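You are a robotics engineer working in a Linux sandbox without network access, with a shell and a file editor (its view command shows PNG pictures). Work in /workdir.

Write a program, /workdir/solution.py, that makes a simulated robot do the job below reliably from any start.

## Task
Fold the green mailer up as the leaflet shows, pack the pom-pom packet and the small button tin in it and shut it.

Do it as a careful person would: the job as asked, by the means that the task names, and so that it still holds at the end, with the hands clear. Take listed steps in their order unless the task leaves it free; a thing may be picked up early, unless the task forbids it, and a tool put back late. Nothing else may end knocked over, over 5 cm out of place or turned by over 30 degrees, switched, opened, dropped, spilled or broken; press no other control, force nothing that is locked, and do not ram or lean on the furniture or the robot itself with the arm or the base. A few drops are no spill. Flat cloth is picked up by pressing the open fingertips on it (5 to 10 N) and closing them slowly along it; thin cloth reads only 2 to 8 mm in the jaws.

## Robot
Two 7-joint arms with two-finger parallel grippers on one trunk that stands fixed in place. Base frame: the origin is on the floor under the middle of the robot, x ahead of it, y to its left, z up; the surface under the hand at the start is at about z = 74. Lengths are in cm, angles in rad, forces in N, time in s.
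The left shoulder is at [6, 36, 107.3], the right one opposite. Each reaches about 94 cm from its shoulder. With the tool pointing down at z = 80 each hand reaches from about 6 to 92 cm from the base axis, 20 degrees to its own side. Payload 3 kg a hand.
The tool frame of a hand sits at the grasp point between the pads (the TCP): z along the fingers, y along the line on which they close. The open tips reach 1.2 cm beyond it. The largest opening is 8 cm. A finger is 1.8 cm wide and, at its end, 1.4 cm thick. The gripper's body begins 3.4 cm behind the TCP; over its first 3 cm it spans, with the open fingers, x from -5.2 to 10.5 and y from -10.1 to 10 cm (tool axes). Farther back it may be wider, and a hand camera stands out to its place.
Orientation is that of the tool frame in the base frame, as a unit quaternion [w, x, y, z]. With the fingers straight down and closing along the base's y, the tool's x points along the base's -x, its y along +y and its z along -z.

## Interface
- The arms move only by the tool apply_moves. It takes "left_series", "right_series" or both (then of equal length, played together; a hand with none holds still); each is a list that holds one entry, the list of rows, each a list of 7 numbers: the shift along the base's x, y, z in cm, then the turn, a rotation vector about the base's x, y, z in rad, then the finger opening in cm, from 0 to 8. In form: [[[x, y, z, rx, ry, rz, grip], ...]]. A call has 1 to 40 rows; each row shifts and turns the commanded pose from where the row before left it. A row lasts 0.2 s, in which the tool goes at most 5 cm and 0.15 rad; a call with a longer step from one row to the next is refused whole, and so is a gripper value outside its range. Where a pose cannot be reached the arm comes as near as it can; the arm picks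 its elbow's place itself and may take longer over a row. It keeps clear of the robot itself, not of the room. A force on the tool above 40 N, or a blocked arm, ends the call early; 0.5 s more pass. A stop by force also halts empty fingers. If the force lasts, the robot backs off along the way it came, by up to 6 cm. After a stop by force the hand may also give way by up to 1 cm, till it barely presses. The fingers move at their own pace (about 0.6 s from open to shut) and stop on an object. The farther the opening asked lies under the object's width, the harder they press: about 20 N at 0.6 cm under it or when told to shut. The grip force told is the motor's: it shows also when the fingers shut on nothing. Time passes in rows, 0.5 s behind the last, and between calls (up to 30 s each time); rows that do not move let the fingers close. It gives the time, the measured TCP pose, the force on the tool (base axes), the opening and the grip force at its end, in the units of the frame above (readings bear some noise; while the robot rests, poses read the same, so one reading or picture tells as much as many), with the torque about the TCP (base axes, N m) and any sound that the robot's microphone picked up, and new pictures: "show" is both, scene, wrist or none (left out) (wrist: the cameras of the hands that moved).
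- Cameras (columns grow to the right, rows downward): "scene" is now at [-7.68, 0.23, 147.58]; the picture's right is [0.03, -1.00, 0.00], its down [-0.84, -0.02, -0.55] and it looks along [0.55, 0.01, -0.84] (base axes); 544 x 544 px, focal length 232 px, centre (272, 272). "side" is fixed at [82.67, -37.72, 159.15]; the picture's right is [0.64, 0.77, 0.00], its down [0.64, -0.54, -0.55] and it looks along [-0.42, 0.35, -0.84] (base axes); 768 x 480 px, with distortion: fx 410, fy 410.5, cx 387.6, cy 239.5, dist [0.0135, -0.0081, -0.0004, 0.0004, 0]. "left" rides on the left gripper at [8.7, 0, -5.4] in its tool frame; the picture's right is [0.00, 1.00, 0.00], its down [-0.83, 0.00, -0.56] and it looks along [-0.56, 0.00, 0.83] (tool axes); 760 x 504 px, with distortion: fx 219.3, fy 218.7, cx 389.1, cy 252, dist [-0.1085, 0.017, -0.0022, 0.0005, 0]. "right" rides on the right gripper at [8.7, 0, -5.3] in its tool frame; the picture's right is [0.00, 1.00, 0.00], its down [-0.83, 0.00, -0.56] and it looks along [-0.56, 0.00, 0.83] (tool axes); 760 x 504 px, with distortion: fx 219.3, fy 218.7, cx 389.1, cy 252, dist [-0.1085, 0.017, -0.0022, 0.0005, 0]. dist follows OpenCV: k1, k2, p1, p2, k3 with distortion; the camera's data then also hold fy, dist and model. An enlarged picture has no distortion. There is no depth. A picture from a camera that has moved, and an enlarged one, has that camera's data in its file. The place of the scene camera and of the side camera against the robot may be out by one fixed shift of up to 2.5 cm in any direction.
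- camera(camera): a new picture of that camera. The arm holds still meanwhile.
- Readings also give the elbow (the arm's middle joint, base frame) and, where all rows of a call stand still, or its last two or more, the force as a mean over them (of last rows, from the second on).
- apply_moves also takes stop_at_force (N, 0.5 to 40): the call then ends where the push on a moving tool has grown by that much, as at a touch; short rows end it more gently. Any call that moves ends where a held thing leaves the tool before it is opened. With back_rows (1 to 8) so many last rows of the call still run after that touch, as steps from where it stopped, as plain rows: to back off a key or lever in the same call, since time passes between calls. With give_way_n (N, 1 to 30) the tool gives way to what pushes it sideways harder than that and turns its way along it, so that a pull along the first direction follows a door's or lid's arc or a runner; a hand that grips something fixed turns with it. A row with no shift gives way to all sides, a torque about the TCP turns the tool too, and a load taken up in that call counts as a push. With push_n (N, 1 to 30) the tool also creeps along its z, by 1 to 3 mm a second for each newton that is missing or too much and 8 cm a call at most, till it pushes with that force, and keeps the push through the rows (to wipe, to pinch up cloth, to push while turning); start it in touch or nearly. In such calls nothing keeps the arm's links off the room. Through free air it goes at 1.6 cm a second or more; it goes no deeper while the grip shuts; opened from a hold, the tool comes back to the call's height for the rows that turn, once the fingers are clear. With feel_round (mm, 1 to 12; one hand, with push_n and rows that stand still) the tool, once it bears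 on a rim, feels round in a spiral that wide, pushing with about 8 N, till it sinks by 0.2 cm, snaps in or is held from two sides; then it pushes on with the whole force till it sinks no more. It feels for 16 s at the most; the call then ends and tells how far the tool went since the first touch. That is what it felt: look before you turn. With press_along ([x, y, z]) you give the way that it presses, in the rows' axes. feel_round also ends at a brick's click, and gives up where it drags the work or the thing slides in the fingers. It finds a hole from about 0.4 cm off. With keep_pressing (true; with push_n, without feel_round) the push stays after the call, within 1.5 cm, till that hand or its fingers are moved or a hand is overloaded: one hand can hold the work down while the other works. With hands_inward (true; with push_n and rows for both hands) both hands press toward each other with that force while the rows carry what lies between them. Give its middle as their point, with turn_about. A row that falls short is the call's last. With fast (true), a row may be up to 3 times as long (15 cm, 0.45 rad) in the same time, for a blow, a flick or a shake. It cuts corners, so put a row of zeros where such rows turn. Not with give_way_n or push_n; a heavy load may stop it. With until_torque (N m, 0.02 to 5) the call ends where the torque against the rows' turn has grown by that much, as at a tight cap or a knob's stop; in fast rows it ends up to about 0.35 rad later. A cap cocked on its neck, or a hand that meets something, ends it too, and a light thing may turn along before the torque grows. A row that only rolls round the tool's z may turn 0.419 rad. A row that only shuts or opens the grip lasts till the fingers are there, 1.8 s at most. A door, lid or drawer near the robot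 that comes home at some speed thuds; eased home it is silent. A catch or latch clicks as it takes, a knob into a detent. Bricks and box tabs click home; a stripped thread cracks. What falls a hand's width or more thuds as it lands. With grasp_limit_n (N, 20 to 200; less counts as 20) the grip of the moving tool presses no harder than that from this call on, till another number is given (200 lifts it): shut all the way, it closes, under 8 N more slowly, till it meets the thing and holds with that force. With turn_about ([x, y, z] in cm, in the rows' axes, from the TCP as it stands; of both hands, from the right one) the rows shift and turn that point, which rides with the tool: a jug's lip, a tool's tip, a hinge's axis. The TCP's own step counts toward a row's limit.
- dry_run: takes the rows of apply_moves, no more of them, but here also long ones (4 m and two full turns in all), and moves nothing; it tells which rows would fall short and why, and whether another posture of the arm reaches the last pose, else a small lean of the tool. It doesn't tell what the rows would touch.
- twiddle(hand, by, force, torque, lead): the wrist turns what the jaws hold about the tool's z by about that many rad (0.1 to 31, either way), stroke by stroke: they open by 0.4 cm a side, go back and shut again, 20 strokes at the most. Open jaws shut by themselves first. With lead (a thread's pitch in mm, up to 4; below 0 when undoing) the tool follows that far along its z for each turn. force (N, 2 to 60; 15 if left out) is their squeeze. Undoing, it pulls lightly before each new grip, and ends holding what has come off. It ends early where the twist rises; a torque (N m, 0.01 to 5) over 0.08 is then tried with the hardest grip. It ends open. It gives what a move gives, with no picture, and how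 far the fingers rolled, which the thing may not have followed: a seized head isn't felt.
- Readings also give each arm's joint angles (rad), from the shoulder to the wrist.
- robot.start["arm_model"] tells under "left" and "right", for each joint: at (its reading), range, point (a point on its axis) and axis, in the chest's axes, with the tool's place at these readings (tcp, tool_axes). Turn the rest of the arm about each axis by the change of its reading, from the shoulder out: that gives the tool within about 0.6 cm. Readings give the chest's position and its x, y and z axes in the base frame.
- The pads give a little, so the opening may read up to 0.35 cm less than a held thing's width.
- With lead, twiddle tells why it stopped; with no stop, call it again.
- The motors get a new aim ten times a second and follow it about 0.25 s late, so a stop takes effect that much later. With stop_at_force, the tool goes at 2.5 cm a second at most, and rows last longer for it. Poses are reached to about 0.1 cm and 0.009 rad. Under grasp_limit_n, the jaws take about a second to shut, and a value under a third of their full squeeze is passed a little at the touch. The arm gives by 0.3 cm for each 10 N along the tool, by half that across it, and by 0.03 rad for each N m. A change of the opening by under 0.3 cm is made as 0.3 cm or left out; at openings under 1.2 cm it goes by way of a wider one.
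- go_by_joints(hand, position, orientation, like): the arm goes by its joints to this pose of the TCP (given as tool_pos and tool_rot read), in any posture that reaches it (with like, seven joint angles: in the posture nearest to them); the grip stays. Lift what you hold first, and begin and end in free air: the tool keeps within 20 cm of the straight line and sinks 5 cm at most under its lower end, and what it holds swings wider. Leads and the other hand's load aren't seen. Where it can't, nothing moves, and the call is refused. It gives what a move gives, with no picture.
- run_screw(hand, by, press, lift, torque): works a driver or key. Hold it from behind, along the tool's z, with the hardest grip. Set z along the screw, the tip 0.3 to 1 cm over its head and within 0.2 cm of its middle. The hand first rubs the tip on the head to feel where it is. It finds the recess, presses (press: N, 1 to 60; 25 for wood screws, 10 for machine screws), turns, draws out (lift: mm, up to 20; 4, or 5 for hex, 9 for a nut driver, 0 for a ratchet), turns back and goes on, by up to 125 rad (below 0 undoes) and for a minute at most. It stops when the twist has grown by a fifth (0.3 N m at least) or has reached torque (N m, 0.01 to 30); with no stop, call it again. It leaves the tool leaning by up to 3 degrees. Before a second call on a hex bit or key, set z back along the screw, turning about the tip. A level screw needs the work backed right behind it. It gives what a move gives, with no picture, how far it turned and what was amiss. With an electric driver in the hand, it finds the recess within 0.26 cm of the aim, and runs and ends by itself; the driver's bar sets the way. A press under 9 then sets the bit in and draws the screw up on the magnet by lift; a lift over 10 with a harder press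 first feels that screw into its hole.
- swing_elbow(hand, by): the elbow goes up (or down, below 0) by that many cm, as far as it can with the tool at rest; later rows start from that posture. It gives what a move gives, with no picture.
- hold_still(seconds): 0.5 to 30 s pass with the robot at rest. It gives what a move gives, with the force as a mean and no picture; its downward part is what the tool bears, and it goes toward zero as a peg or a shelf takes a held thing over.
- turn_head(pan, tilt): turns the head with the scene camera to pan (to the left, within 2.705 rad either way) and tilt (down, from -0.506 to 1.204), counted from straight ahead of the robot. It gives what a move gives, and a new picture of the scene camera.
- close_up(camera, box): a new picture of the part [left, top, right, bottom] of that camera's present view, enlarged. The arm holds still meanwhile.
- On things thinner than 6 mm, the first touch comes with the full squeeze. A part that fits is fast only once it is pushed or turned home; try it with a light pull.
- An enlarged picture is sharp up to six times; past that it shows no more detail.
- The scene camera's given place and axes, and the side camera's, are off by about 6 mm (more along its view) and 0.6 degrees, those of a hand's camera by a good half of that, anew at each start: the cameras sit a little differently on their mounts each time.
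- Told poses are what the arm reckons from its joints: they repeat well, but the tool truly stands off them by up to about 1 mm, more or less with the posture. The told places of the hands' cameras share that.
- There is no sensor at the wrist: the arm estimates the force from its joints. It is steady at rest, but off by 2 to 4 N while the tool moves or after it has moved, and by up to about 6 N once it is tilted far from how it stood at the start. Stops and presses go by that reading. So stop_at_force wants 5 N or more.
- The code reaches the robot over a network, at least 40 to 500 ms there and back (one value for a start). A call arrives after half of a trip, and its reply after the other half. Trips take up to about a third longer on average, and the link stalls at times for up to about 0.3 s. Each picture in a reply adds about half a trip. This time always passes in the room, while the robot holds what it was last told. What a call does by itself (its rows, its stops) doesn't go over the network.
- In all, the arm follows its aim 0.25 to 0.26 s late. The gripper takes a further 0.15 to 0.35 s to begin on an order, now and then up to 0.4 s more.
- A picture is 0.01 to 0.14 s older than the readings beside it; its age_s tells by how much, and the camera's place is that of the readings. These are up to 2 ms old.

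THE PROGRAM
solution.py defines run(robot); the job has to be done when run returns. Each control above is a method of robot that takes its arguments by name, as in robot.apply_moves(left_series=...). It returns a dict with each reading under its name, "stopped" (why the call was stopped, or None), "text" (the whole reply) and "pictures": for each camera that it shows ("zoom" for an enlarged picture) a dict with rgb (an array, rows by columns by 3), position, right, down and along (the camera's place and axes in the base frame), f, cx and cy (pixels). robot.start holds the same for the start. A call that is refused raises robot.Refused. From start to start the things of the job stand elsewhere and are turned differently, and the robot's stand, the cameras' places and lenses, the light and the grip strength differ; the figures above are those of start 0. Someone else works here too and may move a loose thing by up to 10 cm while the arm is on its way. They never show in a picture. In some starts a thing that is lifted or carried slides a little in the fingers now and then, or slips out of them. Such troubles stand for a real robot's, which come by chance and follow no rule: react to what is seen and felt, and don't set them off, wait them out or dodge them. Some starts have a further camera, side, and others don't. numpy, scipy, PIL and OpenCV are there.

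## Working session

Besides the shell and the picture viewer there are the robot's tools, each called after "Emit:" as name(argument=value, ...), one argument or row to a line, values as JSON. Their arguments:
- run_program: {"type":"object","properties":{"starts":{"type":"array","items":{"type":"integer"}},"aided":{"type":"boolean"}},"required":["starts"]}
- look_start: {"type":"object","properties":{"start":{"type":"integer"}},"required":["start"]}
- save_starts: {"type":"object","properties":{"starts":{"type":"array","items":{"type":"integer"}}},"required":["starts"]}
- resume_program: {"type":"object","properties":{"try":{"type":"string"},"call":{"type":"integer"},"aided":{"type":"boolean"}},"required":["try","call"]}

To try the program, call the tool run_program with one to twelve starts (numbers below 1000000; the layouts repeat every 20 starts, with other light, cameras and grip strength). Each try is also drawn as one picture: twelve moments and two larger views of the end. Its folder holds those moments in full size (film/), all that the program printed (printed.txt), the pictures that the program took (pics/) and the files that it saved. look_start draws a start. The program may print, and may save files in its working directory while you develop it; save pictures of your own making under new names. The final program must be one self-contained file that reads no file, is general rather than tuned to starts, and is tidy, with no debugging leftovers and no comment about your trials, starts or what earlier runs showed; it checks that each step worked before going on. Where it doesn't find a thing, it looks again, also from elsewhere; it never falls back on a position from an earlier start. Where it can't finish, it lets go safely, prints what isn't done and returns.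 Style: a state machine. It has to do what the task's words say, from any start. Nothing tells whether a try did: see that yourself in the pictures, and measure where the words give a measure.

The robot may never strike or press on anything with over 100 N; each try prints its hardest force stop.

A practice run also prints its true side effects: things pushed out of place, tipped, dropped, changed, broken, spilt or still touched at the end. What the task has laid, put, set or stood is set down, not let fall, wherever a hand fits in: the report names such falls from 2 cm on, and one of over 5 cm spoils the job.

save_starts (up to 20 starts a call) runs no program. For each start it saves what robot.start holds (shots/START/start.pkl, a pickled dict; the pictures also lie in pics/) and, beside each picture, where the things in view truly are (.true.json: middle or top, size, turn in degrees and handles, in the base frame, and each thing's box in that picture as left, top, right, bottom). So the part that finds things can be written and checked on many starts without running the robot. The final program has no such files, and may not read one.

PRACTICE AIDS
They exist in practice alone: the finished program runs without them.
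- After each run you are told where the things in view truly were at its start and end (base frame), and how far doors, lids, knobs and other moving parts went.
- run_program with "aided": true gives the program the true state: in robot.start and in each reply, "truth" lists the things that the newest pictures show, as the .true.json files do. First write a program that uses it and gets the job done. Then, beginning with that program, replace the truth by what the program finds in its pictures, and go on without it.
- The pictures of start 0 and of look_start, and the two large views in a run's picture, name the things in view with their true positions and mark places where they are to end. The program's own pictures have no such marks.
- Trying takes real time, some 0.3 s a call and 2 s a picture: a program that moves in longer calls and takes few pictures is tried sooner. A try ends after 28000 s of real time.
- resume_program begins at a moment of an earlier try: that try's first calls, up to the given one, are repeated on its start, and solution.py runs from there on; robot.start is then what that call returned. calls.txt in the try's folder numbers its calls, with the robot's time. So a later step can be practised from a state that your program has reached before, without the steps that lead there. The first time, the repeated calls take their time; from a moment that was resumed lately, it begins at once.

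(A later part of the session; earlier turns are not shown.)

```bash
cd /workdir; grep -v '^ARMM' dev/steps_proven.py | cut -c1-420
```

```text
NOM=[0.5,0.3,0.2,2.2,0,0.8,0.4]
def home(b,h,w,like=None):
    q=Rot.from_matrix(w[1]).as_quat()
    r=b.r.go_by_joints(hand=h,position=list(map(float,w[0])),orientation=[float(q[3]),*map(float,q[:3])],like=NOM if like is None else [float(x) for x in rad(like)]); b.last=r; b.seen(r); b.cmd[h]=(w[0],w[1]); b.rep('home',[h]) if b.joints else 0
def park(M,s,g=None): return M.at((0,s*20,18),DOWN if 0 else lean(0,0,180),g=g)
def front_wall(b):
    M=look(b,'start'); RH=rot('y',38)@DOWN
    for gap in (0.06,0.05,0.04,0.04):
        b.go(left=M.at((0.5,-1,5),RH,g=8),right=M.at((-11,-4,8),Z(45),g=0))
        press(b,'left',M.at((0.5,-1,0.8),RH),A(0,0,28))
        corner_lift(b,'right',M,(-5.65,0),(-1,0),6.22,45,0.7,36,side=3,key='front',inset=0.5,gap=gap,holder='left')
        b.go(left=M.at((0.5,-1,1.3),RH),v=0.5); M=look(b)
        if now(b,'front')>8: break
    def at(a,r=5.1):
        c,s=cs(a); return M.at((-5.65-r*c-0.15*s,-3,0.15+r*s-0.15*c),rot('y',np.interp(a,(90,145),(-15,-30)))@DOWN,tip=(-0.8,0,1.15))
    b.go(left=M.at((3.7,3,1.3),RH),right=up(at(6,7.2),1.5)); press(b,'left',M.at((3.7,3,0.8),RH),A(0,0,22)); b.go(right=at(6,7.2),v=0.4)
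    b.go(right=[at(12,5.8),at(20,5.3)]+[at(a) for a in range(30,141,10)]+[at(146)],v=0.6); b.wait(6,'held')
    b.go(right=[at(a) for a in range(140,69,-10)]+[up(at(60,7),5)],v=1)
    b.go(left=M.at((3.7,3,1.3),RH),v=0.5); b.go(left=[M.at((6,3,12),RH),park(M,1)],right=park(M,-1)); home(b,'right',park(M,-1))
def pinch(b,M,s):
    h=HAND[s]
    b.go(**{h:[up(pinch_wp(M,s,g=4,x=-6.1),6),pinch_wp(M,s,g=4,x=-6.1)]},v=2)
    b.go(**{h:pinch_wp(M,s,g=1.2,x=-5.8)}); b.go(**{h:pinch_wp(M,s,g=0)},tag='pinch')
def unpinch(b,M,s):
    h=HAND[s]; b.go(**{h:pinch_wp(M,s,g=3)}); b.go(**{h:[up(pinch_wp(M,s,g=3),6),park(M,s)]})
def drag(b,M,s,N):
    k=8; W=[pinch_wp(Frame(*(M.o[:2]+(N.o-M.o)[:2]*i/k),M.deg+(N.deg-M.deg)*i/k),s) for i in range(k+1)]
    b.go(**{HAND[s]:[up(w,0.2) for w in W]+[W[-1]]},v=1.5,w=0.08,tag='drag')
def hold_side(b,M,s,F=15):
    h=HAND[s]; R=lean(s*90,10,s*90)
    b.go(**{h:M.at((0,s*22,14),R,g=8)}); home(b,h,M.at((0,s*20.3,7),R),[-20,30,30,141,-30,12,-55]); press(b,h,M.at((0,s*20.3,0.45),R),A(0,0,F))
def unhold(b,M,s):
    h=HAND[s]; p,R=b.pose(h); b.go(**{h:(p+A(0,0,0.6),R)},v=0.4); b.go(**{h:[(p+A(0,s*2,10),R),park(M,s)]})
def back_wall(b):
    M=look(b,'front done'); pinch(b,M,-1); drag(b,M,-1,Frame(49,0,0)); M=look(b,'dragged')
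    RH=rot('y',38)@DOWN
    b.go(left=[M.at((10,4,8),RH,g=8),M.at((10,4,1.6),RH)]); press(b,'left',M.at((10,4,0.8),RH),A(0,0,16))
    def at(a):
        c,s=cs(a); Rb=rot('y',a*0.4); H=pinch_wp(M0,-1)
        return (M.p(A(5.65-11.3*c,0,11.3*s)+Rb@(H[0]-A(-5.65,0,0))),M.R@Rb@H[1])
    b.go(right=[at(a) for a in range(0,66,5)],v=1,tag='tilt'); b.wait(5); b.go(right=[at(a) for a in range(65,34,-5)],v=1)
    b.go(left=M.at((10,4,1.3),RH),v=0.5); b.go(left=[M.at((15,5,10),RH),M.at((14,22,16),RH),park(M,1)])
    b.go(right=[at(a) for a in range(35,-1,-5)],v=1,tag='down'); hold_side(b,M,1); unpinch(b,M,-1)
    M=look(b,'back set')
    def at(a,r=21.6):
        c,s=cs(a); return M.at((5.65+r*c+0.15*s,0,0.15+r*s-0.15*c),rot('y',np.interp(a,(20,90,150),(-5,15,0)))@DOWN,tip=(0.8,0,1.15),g=0)
    a0=now(b,'back')
    b.go(right=M.at((10,-10,22),DOWN,g=0)); home(b,'right',up(at(a0,24.5),4),[20,65,18,41,-20,75,32])
    b.go(right=at(a0-4,24.5),v=2)
    for A0,A1 in ((a0-3,60),(60,100),(100,135),(135,148),(148,156)):
        b.go(right=[at(a,np.interp(a,(a0,55,100,150),(22.7,22.2,21.2,21))) for a in np.linspace(A0,A1,6)],v=1.2,tag=f'back {A1}',show='scene')
    b.wait(6,'held')
    b.go(right=[at(a) for a in range(150,69,-10)]+[up(at(70),4)],v=2)
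    b.go(right=[M.at((12,-22,28),DOWN),park(M,-1)]); look(b,'back done')
EARS={1:[(7.5,13.2,3.8,65,44,95),(6.1,13.6,3.9,98,45,135),(4.5,13.4,3.8,114,41,155),(3.0,12.5,4.1,120,37,155),(1.6,10.7,4.3,140,26,155),(1.5,8.3,4.4,154,23,176),(2.2,6.5,4.5,158,24,188),(3.2,5.5,4.6,158,26,192)],
-1:[(-6.9,12.4,3.9,100,8,170),(-5.7,12.6,3.8,100,8,170),(-4.7,12.7,3.9,100,8,170),(-3.4,12.3,3.9,100,8,170),(-2.0,10.7,3.9,100,10,170),(-1.5,8.6,3.9,100,12,170),(-2.0,6.9,3.9,100,14,170),(-2.8,6.1,3.9,100,14,170)]}
def pose(M,s,k,d=(0,0,0),g=0): return M.at((k[0]+d[0],s*(k[1]+d[1]),k[2]+d[2]),lean(s*k[3],k[4],s*k[5]),g=g)
def ears(b,M,s):
    h=HAND[s]; K=EARS[1]
    b.go(**{h:M.at((3,s*25,15),lean(0,0,s*130),g=0)}); home(b,h,pose(M,s,K[0],(1.5,6,5)),[15,39,-3,110,55,59,-114]); b.go(**{h:[pose(M,s,K[0],(1.5,4,1)),pose(M,s,K[0],(1.5,0,0))]})
    b.go(**{h:[pose(M,s,k) for k in K[:5]]},v=0.7,w=0.1,tag='be90',show='scene'); b.go(**{h:[pose(M,s,k) for k in K[5:]]},v=0.6,w=0.1,show='scene'); b.wait(5,'be')
    b.go(**{h:[pose(M,s,k) for k in K[6:2:-1]]},v=1.2); K2=EARS[-1]
    b.go(**{h:[pose(M,s,K[3],(-2,2,6)),pose(M,s,K2[0],(-1.2,0,6)),pose(M,s,K2[0],(-1.2,0,0))]},v=2); K=K2
    b.go(**{h:[pose(M,s,k) for k in K]},v=0.7,w=0.1,show='scene'); b.wait(5,'fe')
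    b.go(**{h:[pose(M,s,k) for k in K[6:2:-1]]},v=1.2); b.go(**{h:[pose(M,s,K[3],(0,1,6)),park(M,s)]},tag='ears done')
def pinch2(b,M,s):
    h=HAND[s]; home(b,h,up(pinch_wp(M,s,x=-6.1),7),[-30,38,47,142,-48,3,-34]); pinch(b,M,s)
def be_wp(e,az,ln,sp,g,r,h):
    R=lean(az,ln,sp); c,sn=cs(e); u=A(-sn,c,0); n=A(-c,-sn,0)
    sg=-np.sign(R[:,1]@n); P=np.array([(a,sg*g/2,z) for a in(-.9,.9) for z in(1.2,0)])@R.T
    p=A(5.65,8.99,h)+r*u-R@A(0,sg*g/2,1.2); p=p-n*(((p+P-A(5.65,8.99,0))@n).max()+0.15)
    return (p,R,g)
MIR=np.diag([1.,-1,1])
def put(M,s,w,d=(0,0,0),g=None):
    """a left-hand pose in mailer coordinates, for the hand on side s"""
    p,R=w[0]+A(*d),w[1]
    if s<0: p,R=MIR@p,MIR@R@MIR
    return (M.p(p),M.R@R,w[2] if g is None else g)
BE=[(0,88,28,92,8,4.5,1.4),(15,90,28,96,7.8,4.5,1.4),(30,94,28,106,6.8,4.5,1.7),(50,102,25,130,5.4,4.5,2.8),(70,120,17,156,4.4,4.5,3.6),(90,180,13,174,3.4,4.5,3.8),(110,200,17,180,3.0,4.6,4.0),(125,207,20,182,3.0,4.7,4.2),(138,210,22,184,3.0,4.7,4.3)]
FE=[(-20,4.4,2.3),(0,4.3,2.3),(20,4.2,2.3),(40,4.1,2.4),(60,4.1,2.6),(80,4.1,2.8),(100,4.1,3.0),(120,4.1,3.2),(135,4.1,3.4),(145,4.1,3.5)]
def fe_wp(e,r,h):
    c,sn=cs(e); P=A(-5.65,8.99,h)+r*A(sn,c,0)-0.15*A(c,-sn,0); R=lean(90,38,180); t=np.interp(e,(85,95),(-0.8,0.8))
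    return (P-R@A(t,4,1.2),R,8)
def ears(b,M,s,back=True):
    h=HAND[s]; K=[be_wp(*k) for k in BE]; P=lambda w,d=(0,0,0),g=None: put(M,s,w,d,g)
    if back:
        stage(b,M,s,P(K[0]),[-10,22,23,131,50,34,-122]); b.go(**{h:[P(K[0],(2.5,5,2)),P(K[0],(2.5,0,0))]})
        b.go(**{h:[P(k) for k in K[:3]]},v=0.5,w=0.08,tag='be30')
        b.go(**{h:[P(k) for k in K[3:6]]},v=0.5,w=0.08,show='scene'); b.go(**{h:[P(k) for k in K[6:]]},v=0.6,w=0.1,show='scene'); b.wait(5,'be')
        b.go(**{h:[P(K[7]),P(K[6]),P(K[5],g=4),P(K[5],(-1,1,6),g=4)]},v=1.2)
    K=[fe_wp(*k) for k in FE]
    stage(b,M,s,P(K[0]),[10,10,10,140,80,30,-50]); b.go(**{h:[P(K[0],(-2,2,6)),P(K[0],(-2,0,0.3)),P(K[0])]},v=2)
    b.go(**{h:[P(k) for k in K[:3]]},v=0.5,w=0.1,tag='fe20',show='scene')
    b.go(**{h:[P(k) for k in K[3:]]},v=0.7,w=0.1,show='scene'); b.wait(5,'fe')
    b.go(**{h:[P(k) for k in K[8:4:-1]]},v=1.2); b.go(**{h:[P(K[5],(0,2,6)),park(M,s)]},tag='ears done')
def raise_side(b,M,s,lift=3.0):
    h=HAND[s]; o=HAND[-s]; P=lambda w,d=(0,0,0),g=None: put(M,s,w,d,g); H=pinch_wp(M,-s)
    def pad(y,z,ln,x): R=lean(90,ln,180); return (A(x,y,z)-R@A(0,4,1.2),R,8)
    def arc(a):
        c,sn=cs(a); ln=np.interp(a,(30,90),(33,15)); cl,sl=cs(ln); x=np.interp(a,(15,60),(-4.2,-2))
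        return pad(9.32+13.2*c+0.15*sn-1.5*sl+np.interp(a,(50,90),(0,0.3)),0.15+13.2*sn-1.5*cl,ln,x)
    stage(b,M,s,P(pad(24.5,8,33,-4.2)),[0,25,20,135,75,40,-55]); b.go(**{h:P(pad(24.5,6,33,-4.2))}); b.go(**{h:P(pad(24,1.15,33,-4.2)),o:up(H,lift)},v=1,tag='lifted',show='scene')
    b.go(**{h:P(pad(21.6,1.15,33,-4.2))},v=0.4,tag='hook',show='scene')
    b.go(**{h:[P(pad(21.4,1.3,33,-4.2)),P(arc(15))],o:[up(H,0.3),up(H,-0.2)]},v=0.4,tag='down',show='scene')
    b.go(**{h:[P(arc(a)) for a in range(20,51,5)]},v=0.8,tag='50',show='scene')
    b.go(**{h:[P(arc(a)) for a in range(55,91,5)]},v=0.8,tag='90',show='scene'); b.wait(4,'held')
    b.go(**{h:[P(arc(a)) for a in range(85,44,-10)]+[P(arc(45),(0,1,5))]},v=1.5); look(b,'raised')
def roll_side(b,M,s):
    h=HAND[s]; R=lean(0,0,180); g=4.5; X=-1.5
    def P(y,z,g=g): return M.at((X,s*(y+g/2+1.45),z),R,g=g)
    def arc(a): c,sn=cs(a); return P(9.32+13.2*c+0.15*sn,13.2*sn-1.3)
    def roll(f,r):
        c,sn=cs(f); c2,s2=cs(f/2); return P(9.32-0.68*s2-r*sn+0.15*c,6.46+0.68*c2+r*c+0.15*sn)
    b.go(**{h:[up(arc(38),8),arc(38)]},v=2)
    b.go(**{h:[arc(a) for a in range(45,91,5)]},v=0.8,tag='90',show='scene')
    b.go(**{h:[roll(f,np.interp(f,(0,90),(5.1,4.9))) for f in range(10,51,10)]},v=0.6,tag='roll50',show='scene')
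    b.go(**{h:[roll(f,np.interp(f,(0,90),(5.1,4.9))) for f in range(60,91,10)]},v=0.6,tag='roll90',show='scene')
    b.go(**{h:[P(3.8,5.5),P(3.8,4),P(3.9,2.6)]},v=0.5,tag='down',show='scene')
    for gg in(3.3,2.3,1.3): b.go(**{h:M.at((X,s*(9.55-max(gg,1.1)/2),2.6),R,g=gg)},v=0.15,tag=f'g{gg}')
    for z in (2.3,2.0,1.8,1.6,1.4,1.2):
        b.go(**{h:M.at((X,s*9,z),R)},v=0.1,tag=f'z{z}')
        if b.force(h)[2]>25: break
    b.go(**{h:M.at((X,s*9,z),R,g=0.3)},show='both')
    b.wait(3,'shut'); b.go(**{h:M.at((X,s*9,z),R,g=3)},tag='open'); b.go(**{h:[M.at((X,s*9,10),R),park(M,s)]}); look(b,'side done')
def nudge(b,M,s,x=3.3):
    h=HAND[s]; P=lambda x,z: M.at((x,s*4,z),DOWN,g=0)
    b.go(**{h:[M.at((4,s*20,27),DOWN,g=0),P(15.5,27),P(15.5,20)]}); b.go(**{h:[P(10,21),P(x,21.3)]},v=0.8); b.wait(2); look(b,'nudge')
    b.go(**{h:[P(9,21.3),P(11,27)]},v=0.5); b.go(**{h:M.at((2,s*20,27),DOWN)}); b.sync(h); look(b,'nudged')
def stage(b,M,s,w,like,far=(-2,27,15)):
    """go to the orientation of w and the posture like, well off the mailer"""
    h=HAND[s]; p=M.p(far[0],s*far[1],far[2]); b.go(**{h:(p,None,w[2])}); home(b,h,(p,w[1]),like)
def pinch2(b,M,s):
    stage(b,M,s,pinch_wp(M,s,g=4),[-30,30,40,140,-30,20,-40],far=(-7,22,15)); pinch(b,M,s)
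def sweep_wp(M,a,r,ln):
    c,s=cs(a); R=rot('y',ln)@DOWN; n=A(s,0,-c); P=np.array([(x,0,z) for x,z in((.9,1.0),(.7,1.2),(-.9,1.0),(-.7,1.2))]); tip=P[np.argmin(P@R.T@n)]
    return M.at(A(5.65+r*c,0,0.15+r*s)+0.15*n,R,tip=tip,g=0)
SW=[(100,21,18),(120,21,25),(128,17,33),(135,12,33),(142,8,30),(147,5.8,25),(152,5.7,21),(158,5.7,17)]
def overfold(b,M):
    b.go(right=[M.at((4,-18,28),DOWN,g=0),M.at((16,0,27),DOWN),sweep_wp(M,66,21,10)]); b.go(right=[sweep_wp(M,83,21,15)]+[sweep_wp(M,*k) for k in SW[:2]],v=1.2,tag='120')
    b.go(right=[sweep_wp(M,*k) for k in SW[2:5]],v=1,tag='142',show='scene'); b.go(right=[sweep_wp(M,*k) for k in SW[5:]],v=0.4,show='scene'); b.wait(6,'held')
    b.go(right=[sweep_wp(M,*k) for k in SW[6::-1]]+[sweep_wp(M,80,21,15),up(sweep_wp(M,80,21,15),5)],v=1.5); b.go(right=[M.at((8,-22,28),DOWN),park(M,-1)]); look(b,'back done')
DEEP=[(70,120,17,156,4.4,4.5,3.6),(90,180,13,174,3.4,4.5,3.8),(110,200,15,180,3.0,4.5,4.0),(130,200,16,180,3.0,4.4,4.1),(150,195,17,180,3.0,4.3,4.2),(165,190,17,180,3.0,4.2,4.2),(175,190,17,180,3.0,4.2,4.2)]
def deep(b,M,s):
    h=HAND[s]; K=[be_wp(*k) for k in DEEP]; P=lambda w,d=(0,0,0),g=None: put(M,s,w,d,g)
    stage(b,M,s,P(K[1]),[10,10,10,140,30,30,-20]); b.go(**{h:[P(K[1],(-0.5,3.2,6),g=6),P(K[1],(-0.5,3.2,0),g=6),P(K[1],(0,1.3,0),g=6)]}); b.go(**{h:P(K[1])},v=0.5)
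    b.go(**{h:[P(k) for k in K[2:5]]},v=0.5,tag='150',show='scene'); b.go(**{h:P(K[5])},v=0.4,tag='165',show='scene'); b.go(**{h:P(K[6])},v=0.4,tag='175',show='scene'); b.wait(5,'held')
    b.go(**{h:[P(k) for k in K[5:0:-1]]+[P(K[1],g=4.5),P(K[1],(-1,0.5,6),g=4.5),park(M,s)]},v=1.2); look(b,'deep')
def roll_side(b,M,s,X=-0.7,ln=10):
    h=HAND[s]; R=lean(180,ln,180); g=4.5
    def P(y,z,g=g): return M.at((X,s*(y+g/2+1.45),z),R,g=g)
    def arc(a): c,sn=cs(a); return P(9.32+13.2*c+0.15*sn,13.2*sn-1.3)
    def roll(f,r):
        c,sn=cs(f); c2,s2=cs(f/2); return P(9.32-0.68*s2-r*sn+0.15*c,6.46+0.68*c2+r*c+0.15*sn)
    b.go(**{h:[up(arc(38),8),arc(38)]},v=2)
    b.go(**{h:[arc(a) for a in range(45,91,5)]},v=0.8,tag='90',show='scene')
    b.go(**{h:[roll(f,np.interp(f,(0,90),(5.1,4.9))) for f in range(10,51,10)]},v=0.6,tag='roll50',show='scene')
    b.go(**{h:[roll(f,np.interp(f,(0,90),(5.1,4.9))) for f in range(60,91,10)]},v=0.6,tag='roll90',show='scene')
    b.go(**{h:[P(3.8,5.5),P(3.8,4),P(3.9,2.6)]},v=0.5,tag='down',show='scene')
    for gg in(3.3,2.3,1.3): b.go(**{h:M.at((X,s*(9.55-max(gg,1.1)/2),2.6),R,g=gg)},v=0.15,tag=f'g{gg}')
    for z in (2.3,2.0,1.8,1.6,1.4,1.2):
        b.go(**{h:M.at((X,s*9,z),R)},v=0.1,tag=f'z{z}')
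        if b.force(h)[2]>22: break
    b.go(**{h:M.at((X,s*9,z),R,g=0.3)},show='both')
    b.wait(3,'shut'); b.go(**{h:M.at((X,s*9,z),R,g=3)},tag='open'); b.go(**{h:[M.at((X,s*9,10),R),park(M,s)]}); look(b,'side done')
BE=BE[:6]+DEEP[2:]
def stage(b,M,s,w,like,far=(-4,28,24)):
    h=HAND[s]; p=M.p(far[0],s*far[1],far[2]); b.go(**{h:(p,None,w[2])},tag='far' if b.joints else None); home(b,h,(p,w[1]),like)
def pinch2(b,M,s):
    stage(b,M,s,pinch_wp(M,s,g=4),[-30,30,40,140,-30,20,-40],far=(-7,22,20)); pinch(b,M,s)
def ears(b,M,s):
    h=HAND[s]; K=[be_wp(*k) for k in BE]; P=lambda w,d=(0,0,0),g=None: put(M,s,w,d,g)
    stage(b,M,s,P(K[0]),[-10,22,23,131,50,34,-122]); b.go(**{h:[P(K[0],(2.5,6,3)),P(K[0],(2.5,0,0))]})
    b.go(**{h:[P(k) for k in K[:6]]},v=0.5,w=0.08,tag='be90',show='scene'); b.go(**{h:[P(k) for k in K[6:9]]},v=0.6,w=0.1,tag='150',show='scene')
    b.go(**{h:P(K[9])},v=0.4,tag='165',show='scene'); b.go(**{h:P(K[10])},v=0.4,show='scene'); b.wait(5,'be')
    b.go(**{h:[P(k) for k in K[9:5:-1]]+[P(K[5],g=4),P(K[5],(-1,1,6),g=4)]},v=1.2)
    K=[fe_wp(*k) for k in FE]
    stage(b,M,s,P(K[0]),[10,10,10,140,80,30,-50]); b.go(**{h:[P(K[0],(-2,2,6)),P(K[0],(-2,0,0.3)),P(K[0])]},v=2)
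    b.go(**{h:[P(k) for k in K[:3]]},v=0.5,w=0.1)
    b.go(**{h:[P(k) for k in K[3:]]},v=0.7,w=0.1,show='scene'); b.wait(5,'fe')
    b.go(**{h:[P(k) for k in K[8:4:-1]]},v=1.2); b.go(**{h:[P(K[5],(0,2,6)),park(M,s)]},tag='ears done')
def roll_wps(ln=19):
    R=lean(180,ln,180); tipz=1.2*cs(ln)[0]+0.7*cs(ln)[1]
    def P(y,z,g): return (A(np.interp(z,(5,10),(-1.5,-3)),y+g/2,z+tipz),R,g)
    def arc(a): c,sn=cs(a); return P(9.32+13.2*c+0.15*sn+1.45,13.2*sn-2.0,4.9)
    def roll(f,r): c,sn=cs(f); c2,s2=cs(f/2); return P(9.32-0.68*s2-r*sn+0.15*c+1.45,6.46+0.68*c2+r*c+0.15*sn,4.9)
    def fork(f,r=4.05): c,sn=cs(f); y=8.64-r*c-0.15*sn; return P(y,6.55-r*sn+0.15*c,9.5-y)
    return [arc(a) for a in range(38,91,4)],[roll(f,np.interp(f,(0,90),(4.7,5.4))) for f in range(10,91,10)],[fork(f) for f in (10,25,40,50,60,70,80)]
def roll_side(b,M,s):
    h=HAND[s]; P=lambda w,d=(0,0,0),g=None: put(M,s,w,d,g); a,r,f=roll_wps()
    b.go(**{h:[P(a[0],(0,0,8)),P(a[0])]},v=2); b.go(**{h:[P(w) for w in a]},v=0.8,tag='90',show='scene')
    b.go(**{h:[P(w) for w in r]},v=0.6,tag='roll90',show='scene')
    for i,w in enumerate(f): b.go(**{h:P(w)},v=0.25,tag=f'fork{i}',show='scene')
    w=(A(-1.5,9,f[-1][0][2]),f[-1][1],1.0); b.go(**{h:P(w)},v=0.15,tag='g1',show='scene')
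    for dz in np.arange(0.3,2,0.3):
        b.go(**{h:P(w,(0,0,-dz))},v=0.1,tag=f'dz{dz:.1f}')
        if b.force(h)[2]>18 or 'click' in b.last['text']: break
    b.go(**{h:P(w,(0,0,-dz),g=0.3)},show='both',tag='shut')
    b.go(**{h:P(w,(0,0,-dz+0.3),g=3)},tag='open'); b.go(**{h:P(w,(0,0,9),g=3)}); b.go(**{h:park(M,s)}); look(b,'side done')
def roll_wps():
    def P(y,z,g,ln=19): return (A(np.interp(z,(5,10),(-1.8,-3)),y+g/2,z+1.2*cs(ln)[0]+0.7*cs(ln)[1]),lean(180,ln,180),g)
    def arc(a): c,sn=cs(a); return P(9.32+13.2*c+0.15*sn+1.45,13.2*sn-2.0,4.9)
    def roll(f,r): c,sn=cs(f); c2,s2=cs(f/2); return P(9.32-0.68*s2-r*sn+0.15*c+1.45,6.46+0.68*c2+r*c+0.15*sn,4.9)
    def fork(f,r=4.05): c,sn=cs(f); y=8.64-r*c-0.15*sn; return P(y,6.55-r*sn+0.15*c,9.5-y,np.interp(f,(10,50),(19,4)))
    return [arc(a) for a in range(38,91,4)],[roll(f,np.interp(f,(0,90),(4.7,5.4))) for f in range(10,91,10)],[fork(f) for f in (10,25,40,50,60,70)]
def roll_side(b,M,s):
    h=HAND[s]; P=lambda w,d=(0,0,0),g=None: put(M,s,w,d,g); a,r,f=roll_wps()
    b.go(**{h:[P(a[0],(0,0,8)),P(a[0])]},v=2); b.go(**{h:[P(w) for w in a]},v=0.8,tag='90',show='scene')
    b.go(**{h:[P(w) for w in r]},v=0.6,tag='roll90',show='scene')
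    for i,w in enumerate(f): b.go(**{h:P(w)},v=0.25,tag=f'fork{i}' if i>3 else None,show='scene' if i>3 else 'none')
    z=f[-1][0][2]-0.2; W=lambda g,y: (A(-1.8,y,z),f[-1][1],g)
    for g,y in ((1.8,8.6),(1.4,8.75),(0.9,8.9),(0,9)): b.go(**{h:P(W(g,y))},v=0.1,tag=f'g{g}',show='scene')
    b.wait(1,'wait'); b.go(**{h:P(W(0,9))},grasp_limit_n=70,tag='70N',show='scene'); w=W(0,9)
    b.go(**{h:P(w,(0,0,0.3))},v=0.05,tag='up',show='scene')
    for dz in np.arange(0.2,2,0.3):
        b.go(**{h:P(w,(0,0,-dz))},v=0.1,tag=f'dz{dz:.1f}')
        if b.force(h)[2]>22 or 'click' in b.last['text']: break
    b.go(**{h:P(w,(0,0,-dz),g=2)},show='both',tag='open')
    b.go(**{h:P(w,(0,0,-dz+0.6),g=3)}); b.go(**{h:P(w,(-1,0,9),g=3)}); b.go(**{h:park(M,s)}); look(b,'side done')
def pinch_wp(M,s,z=5.2,g=None,y=5.9,x=-5.65): return M.at((x,s*y,z),lean(s*90,36,s*90),g=g)
def raise_side(b,M,s,lift=3.0):
    h=HAND[s]; o=HAND[-s]; P=lambda w,d=(0,0,0),g=None: put(M,s,w,d,g); H=b.cmd[o]
    def pad(y,z,ln,x): R=lean(90,ln,180); return (A(x,y,z)-R@A(0,4,1.2),R,8)
    def arc(a):
        c,sn=cs(a); ln=np.interp(a,(30,90),(33,15)); cl,sl=cs(ln); x=np.interp(a,(15,60),(-4.2,-2))
        return pad(9.32+13.2*c+0.15*sn-1.5*sl+np.interp(a,(50,90),(0,0.3)),0.15+13.2*sn-1.5*cl,ln,x)
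    stage(b,M,s,P(pad(24.5,8,33,-4.2)),[0,25,20,135,75,40,-55]); b.go(**{h:P(pad(24.5,6,33,-4.2))}); b.go(**{h:P(pad(24,1.15,33,-4.2)),o:up(H,lift)},v=1,tag='lifted',show='scene')
    b.go(**{h:P(pad(21.6,1.15,33,-4.2))},v=0.4)
    b.go(**{h:[P(pad(21.4,1.3,33,-4.2)),P(arc(15))],o:[up(H,0.3),up(H,-0.2)]},v=0.4)
    b.go(**{h:[P(arc(a)) for a in range(20,91,5)]},v=0.8,show='scene'); b.wait(4,'held')
    b.go(**{h:[P(arc(a)) for a in range(85,44,-10)]+[P(arc(45),(0,1,5))]},v=1.5); look(b,'raised')
def roll_side(b,M,s):
    h=HAND[s]; P=lambda w,d=(0,0,0),g=None: put(M,s,w,d,g); a,r,f=roll_wps()
    b.go(**{h:[P(a[0],(0,0,8)),P(a[0])]},v=2); b.go(**{h:[P(w) for w in a]},v=0.8)
    b.go(**{h:[P(w) for w in r]},v=0.6,tag='roll90',show='scene')
    for i,w in enumerate(f): b.go(**{h:P(w)},v=0.25)
    z=f[-1][0][2]-0.1; W=lambda g,y: (A(-1.8,y,z),f[-1][1],g)
    for g,y in ((1.8,8.6),(1.4,8.8),(0,9)): b.go(**{h:P(W(g,y))},v=0.1,tag=f'g{g}',show='scene')
    w=W(0,9); b.wait(1,'wait'); b.go(**{h:P(w,g=3)}); b.go(**{h:P(w,(-1,0,9),g=3)}); b.go(**{h:park(M,s)}); look(b,'side done')
def home(b,h,w,like=None):
    q=Rot.from_matrix(w[1]).as_quat()
    for i in range(2):
        r=b.r.go_by_joints(hand=h,position=list(map(float,w[0])),orientation=[float(q[3]),*map(float,q[:3])],like=NOM if like is None else [float(x) for x in rad(like)]); b.last=r; b.seen(r); b.sync(h)
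        if np.linalg.norm(b.cmd[h][0]-w[0])<0.3: break
        print('HOME SHORT',[l for l in r['text'].split('\n') if not l.startswith(('time_s','left_','right_','chest','head'))]); b.rep('home',[h])
    if b.joints: b.rep('home',[h])
def side_wp(M,s,z=0,y=9.25,g=8): return M.at((0,s*y,6.65+z),lean(s*90,60,s*90),tip=(0.9,0,1.0),g=g)
WING=[(-5,88,28,92,8),(15,90,28,96,7.8),(30,94,28,106,6.8),(50,102,25,130,5.4),(70,120,19,156,4.4),(90,180,18,174,3.4),(110,195,20,180,3.0),(130,195,20,180,3.0),(145,190,20,180,3.0),(155,190,20,180,3.0)]
def wing_wps(x0=5.3):
    o=[]
    for k in WING:
        p,R,g=be_wp(*k,4.0,11.5); o.append((p+A(x0-5.65-2.2*cs(k[0])[0]*min(1,(k[0]+5)/20),-0.79,0),R,g))
    return o
def flap_wp(L,f,r=4.6,y=3.5,g=None):
    """hand along the flap; L: lid from upright, f: flap from upright"""
    return (A(5.8-10.97*cs(L)[1]-r*cs(f)[1],y,6.45+10.97*cs(L)[0]+r*cs(f)[0]),lean(180,f,90),g)
def fork_wp(L,t=108,r=4.2,ln=18,y=3.0):
    cl,sl=cs(L); cf,sf=cs(L+t); C=A(5.8-10.97*sl,y,6.45+10.97*cl); R=lean(180,ln,90); e=A(cs(ln)[0],0,cs(ln)[1])
    F=C+r*A(-sf,0,cf)+0.15*A(cf,0,sf); n=A(cl,0,sl); g=min(8,(0.15-(F-C)@n)/(e@n))
    return (F+e*g/2-1.2*R[:,2],R,g)
def pack(b,M,s,name,width,xy,ln=12):
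    h=HAND[s]; b.cam('scene'); t=b.T[name]; yaw=(t['yaw']+90)%180-90 if s>0 else 0
    I=Frame(t['centre'][0],t['centre'][1],yaw); R=lean(180,ln,180); g=width+2
    at=lambda F,x,y,z,g: F.at((x,y,z),R,tip=(0,0,1.0),g=g)
    b.go(**{h:(I.p(0,0,16),None,g)}); home(b,h,at(I,0,0,12,g)); b.go(**{h:[at(I,0,0,4,g)]}); b.go(**{h:at(I,0,0,1.1,g)},v=1)
    b.go(**{h:at(I,0,0,1.1,0)},grasp_limit_n=20,tag='grip'); b.go(**{h:at(I,0,0,12,0)},tag='up',show='wrist')
    b.go(**{h:[at(M,-4,s*14,14,0),at(M,xy[0]-1,xy[1],11,0),at(M,*xy,7,0)]},tag='over',show='scene'); print(b.T[name])
    b.go(**{h:at(M,*xy,3.2,0)},v=1,tag='3.2')
    b.go(**{h:at(M,*xy,1.5,0)},v=0.2,stop_at_force=6,tag='touch',show='scene'); print(M.loc(b.pose(h)[0]),b.T[name])
    p,Rh=b.pose(h); b.go(**{h:(p+A(0,0,0.15),Rh,width+0.7)},tag='open'); b.wait(0.5); b.go(**{h:[(p+A(-1,0,9),Rh),M.at((-3,s*20,18),DOWN)]},grasp_limit_n=200); look(b,'packed'); print(b.T[name])
def arm_fk(m,q):
    R=np.eye(3); t=np.zeros(3); P=[];X=[]
    for pt,ax,d in zip(np.array(m['point']),np.array(m['axis']),np.array(q)-m['at']):
        P.append(R@pt+t); X.append(R@ax); r=Rot.from_rotvec(ax*d).as_matrix(); t=t+R@(pt-r@pt); R=R@r
    p=R@np.array(m['tcp'])+t; P=np.array(P); X=np.array(X)
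    return p,R@np.array(m['tool_axes']).T,np.r_[np.cross(X,p-P).T,X.T*30]
def solve(b,h,w,like):
    m=b.r.start['arm_model'][h] if 'arm_model' in b.r.start else ARMM[h]; C=np.array(b.last['chest axes']).T; lim=np.array(m['range'])
    p=C.T@(w[0]-np.array(b.last['chest position'])); R=C.T@w[1]; q=rad(np.array(like,float))
    for i in range(120):
        p0,R0,J=arm_fk(m,q); e=np.r_[p-p0,rvec(R@R0.T)*30]; n=np.linalg.norm(e)
        if n<0.02: break
        J=J*np.r_[0.0 if i<60 else 1,np.ones(6)]; q=np.clip(q+J.T@np.linalg.solve(J@J.T+np.eye(6),e*min(1,6/n)),lim[:,0]+0.05,lim[:,1]-0.05)
    return q,n
def home(b,h,w,like=None):
    q=Rot.from_matrix(w[1]).as_quat(); j,e=solve(b,h,w,[0,10,15,140,20,30,10] if like is None else like)
    for i in range(2):
        r=b.r.go_by_joints(hand=h,position=list(map(float,w[0])),orientation=[float(q[3]),*map(float,q[:3])],like=list(map(float,j))); b.last=r; b.seen(r); b.sync(h)
        if np.linalg.norm(b.cmd[h][0]-w[0])<0.3: break
        print('HOME SHORT',[l for l in r['text'].split('\n') if not l.startswith(('time_s','left_','right_','chest','head'))]); b.rep('home',[h])
    d=np.degrees(np.abs(j-b.last[h+'_joint angles']).max())
    if d>8 or e>0.1: print('  home wanted',np.degrees(j).round(),round(e,2)); b.rep('home',[h])
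def pinch2(b,M,s):
    stage(b,M,s,pinch_wp(M,s,g=4),[-15,-1,28,147,59,42,-126],far=(-3,22,19)); pinch(b,M,s)
def side_hold(b,M,s,F=18):
    h=HAND[s]; w=side_wp(M,s); stage(b,M,s,w,[0,20,17,135,85,55,-150],far=(-2,26,18)); b.go(**{h:[(w[0]+M.R@A(0,s*5,4),w[1]),up(w,2)]}); press(b,h,w,A(0,0,F)); b.rep('side hold',[h])
def side_off(b,M,s):
    h=HAND[s]; p,R=b.pose(h); b.go(**{h:(p+A(0,0,0.8),R)},v=0.4); b.go(**{h:[(p+M.R@A(0,s*6,4),R),(M.p(-2,s*26,18),R)]})
def wing(b,M,s):
    h=HAND[s]; K=wing_wps(); P=lambda w,d=(0,0,0),g=None: put(M,s,w,d,g)
    stage(b,M,s,P(K[0]),[-10,18,33,135,41,26,-104]); b.go(**{h:[P(K[0],(2.5,8,3)),P(K[0],(2.5,0,0))]},tag='at',show='scene')
    for i in (0,3,6): b.go(**{h:[P(k) for k in K[i:i+3+(i>5)]]},v=0.5,w=0.08,tag=f'w{i}',show='scene')
    b.wait(5,'held'); b.go(**{h:[P(k) for k in K[-2:4:-1]]},v=1.2,tag='back',show='scene'); b.go(**{h:[P(K[5],g=4.5),P(K[5],(-3,1,8),g=4.5),P(K[5],(-5,14,9),g=4.5)]}); look(b,'wing done')
FLAP=[(0,0),(-12,15),(-25,30),(-35,45),(-45,60)]
def flap(b,M,s):
    h=HAND[s]; P=lambda w,d=(0,0,0),g=None: put(M,s,w,d,g); L0=now(b,'lid')+90-now(b,'back'); w=flap_wp(L0,L0,g=4)
    stage(b,M,s,P(w),[-10,24,46,112,-21,53,-44],far=(-2,24,28)); b.go(**{h:[P(w,(0,0,6)),P(w)]},v=2); b.go(**{h:P(w,g=1.2)}); b.go(**{h:P(w,g=0)},tag='pinched',show='scene')
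    for L,f in FLAP[1:]: b.go(**{h:P(flap_wp(L,f))},v=0.5,w=0.08,tag=f'f{L},{f}',show='scene')
    b.wait(5,'held'); b.zoom('scene',M.p(3,0,12),16)
    b.go(**{h:[P(flap_wp(L,f)) for L,f in ((-30,45),(-20,40))]},v=0.7,tag='back',show='scene'); w=flap_wp(-20,40,g=4); b.go(**{h:P(w)}); b.go(**{h:P(flap_wp(-20,40,r=10,g=4))}); look(b,'flap done')
def wall_wp(M,s,g=None,ln=42,x=-3.3,z=5.0,spin=180): return M.at((x,s*9.0,z),lean(180,ln,spin),g=g)
def side_wp(M,s,z=0,y=9.1,g=8,ln=76): return M.at((0,s*y,6.65+z),lean(s*90,ln,s*90),tip=(0.9,0,1.0),g=g)
def wall_wp(M,s,g=None,ln=55,x=-1.7,z=5.3): return M.at((x,s*9.0,z),lean(180,ln,0)@(np.eye(3)),g=g)
def wall_hold(b,M,s):
    h=HAND[s]; w=wall_wp(M,s,g=3.5); stage(b,M,s,w,[0,15,35,150,-130,50,-26],far=(-4,22,18)); b.go(**{h:[(w[0]+M.R@A(-3,0,5),w[1]),w]},v=2)
    b.go(**{h:wall_wp(M,s,g=1.8)}); b.go(**{h:wall_wp(M,s,g=0)},tag='wall hold')
def wall_off(b,M,s):
    h=HAND[s]; w=wall_wp(M,s,g=3); b.go(**{h:w}); b.go(**{h:[(w[0]+M.R@A(-3,0,5),w[1]),(M.p(-4,s*22,18),w[1])]})
def side_hold(b,M,s,F=18):
    h=HAND[s]; w=side_wp(M,s); stage(b,M,s,w,[0,25,15,130,90,70,-160],far=(-2,24,18)); b.go(**{h:[(w[0]+M.R@A(0,s*5,4),w[1]),up(w,2)]}); press(b,h,w,A(0,0,F)); b.rep('side hold',[h])
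FORK=[(-20,70,0),(-15,90,-3),(-8,106,-5),(0,109,-4),(15,109,2),(30,109,8),(45,109,14),(55,109,17),(60,108,18),(65,106,18)]
def lid_wp(L,u,ln,y=3.0,g=8,dz=0):
    """the rear fingertip on the lid, u from its hinge"""
    cl,sl=cs(L); R=lean(180,ln,90); e=A(cs(ln)[0],0,cs(ln)[1])
    return (A(5.8-u*sl+0.15*cl,y,6.45+u*cl+0.15*sl+dz)-e*g/2-1.2*R[:,2],R,g)
def fork_wps():
    W=[fork_wp(L,t,ln=ln) for L,t,ln in FORK]; return W
def close(b,M,s):
    h=HAND[s]; P=lambda w,d=(0,0,0),g=None: put(M,s,w,d,g); K=fork_wps()
    b.go(**{h:[P(K[0],(0,0,5)),P(K[0],(0,0,1))]},v=2,tag='above')
    for k,f in zip(K,FORK): b.go(**{h:P(k)},v=0.5,w=0.08,tag=f'fork{f}',show='scene')
    b.zoom('scene',M.p(0,0,8),14)
    for L,u,ln in LID: b.go(**{h:P(lid_wp(L,u,ln))},v=0.3,w=0.08,tag=f'lid{L}',show='scene')
    b.wait(6,'held'); b.go(**{h:P(lid_wp(90,u,ln),(0,0,1))},v=0.3,tag='off',show='scene'); b.go(**{h:P(lid_wp(90,u,ln),(0,0,10))}); b.go(**{h:M.at((0,s*22,20),DOWN)}); look(b,'closed')
LID=[(66,5.0,10),(70,5.4,4),(76,5.5,0),(83,5.5,0),(90,5.5,0),(93,5.5,0)]
def side_wp(M,s,z=0,y=9.15,g=8,ln=78): return M.at((0,s*y,6.6+z),lean(s*90,ln,-s*90),tip=(-0.9,0,1.0),g=g)
def side_hold(b,M,s,F=16):
    h=HAND[s]; w=side_wp(M,s); stage(b,M,s,w,[0,25,15,130,90,80,15],far=(-2,22,18)); b.go(**{h:[(w[0]+M.R@A(0,s*5,4),w[1]),up(w,2)]}); press(b,h,w,A(0,0,F)); b.rep('side hold',[h])
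def fork_wp(L,t=108,r=4.2,ln=18,y=3.0,extra=0):
    cl,sl=cs(L); cf,sf=cs(L+t); C=A(5.8-10.97*sl,y,6.45+10.97*cl); R=lean(180,ln,90); e=A(cs(ln)[0],0,cs(ln)[1])
    F=C+r*A(-sf,0,cf)+0.15*A(cf,0,sf); n=A(cl,0,sl); g=min(8,(0.15-(F-C)@n)/(e@n)+extra)
    return (F+e*g/2-1.2*R[:,2],R,g)
FORK=[(-20,70,-15,3.6),(-18,90,-15,3.6),(-17,104,-15,3.6),(-17,104,-15,2.4),(-17,104,-15,1.2),(-15,105,-15,0),(0,109,-13,0),(15,109,-5,0),(30,109,5,0),(45,109,14,0),(55,109,17,0),(60,108,18,0),(65,106,18,0)]
def fork_wps(): return [fork_wp(L,t,ln=ln,extra=x) for L,t,ln,x in FORK]
def fork2(L,x,z=6.9,g=6.0,y=3.0):
    """front fingertip at (x,z), the rear one on the lid"""
    cl,sl=cs(L); d=0.15-((x-5.8)*cl+(z-6.45)*sl); ln=np.degrees(np.arcsin(d/g))-90+L
    R=lean(180,ln,90); e=A(cs(ln)[0],0,cs(ln)[1]); return (A(x,y,z)+e*g/2-1.2*R[:,2],R,g)
def close(b,M,s):
    h=HAND[s]; P=lambda w,d=(0,0,0),g=None: put(M,s,w,d,g); K=fork_wps()
    b.go(**{h:[P(K[0],(0,0,5)),P(K[0],(0,0,1))]},v=2)
    for k,f in zip(K[:-1],FORK): b.go(**{h:P(k)},v=0.5,w=0.08,tag=f'fork{f}' if f[0]>40 else None,show='scene' if f[0]>40 else 'none')
    for L,x in ((66,-4.8),(72,-4.9),(78,-5.1),(84,-5.6),(89,-6.0),(93,-6.0),(96,-6)):
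        w=fork2(L,x,z=7.1 if L<80 else 7.3); b.go(**{h:P(w)},v=0.3,w=0.05,tag=f'lid{L}',show='scene')
    b.wait(6,'held'); b.go(**{h:P(w,(0,0,1))},v=0.3,tag='off',show='scene'); b.go(**{h:P(w,(0,0,10))}); b.go(**{h:M.at((0,s*22,20),DOWN)}); look(b,'closed')
```

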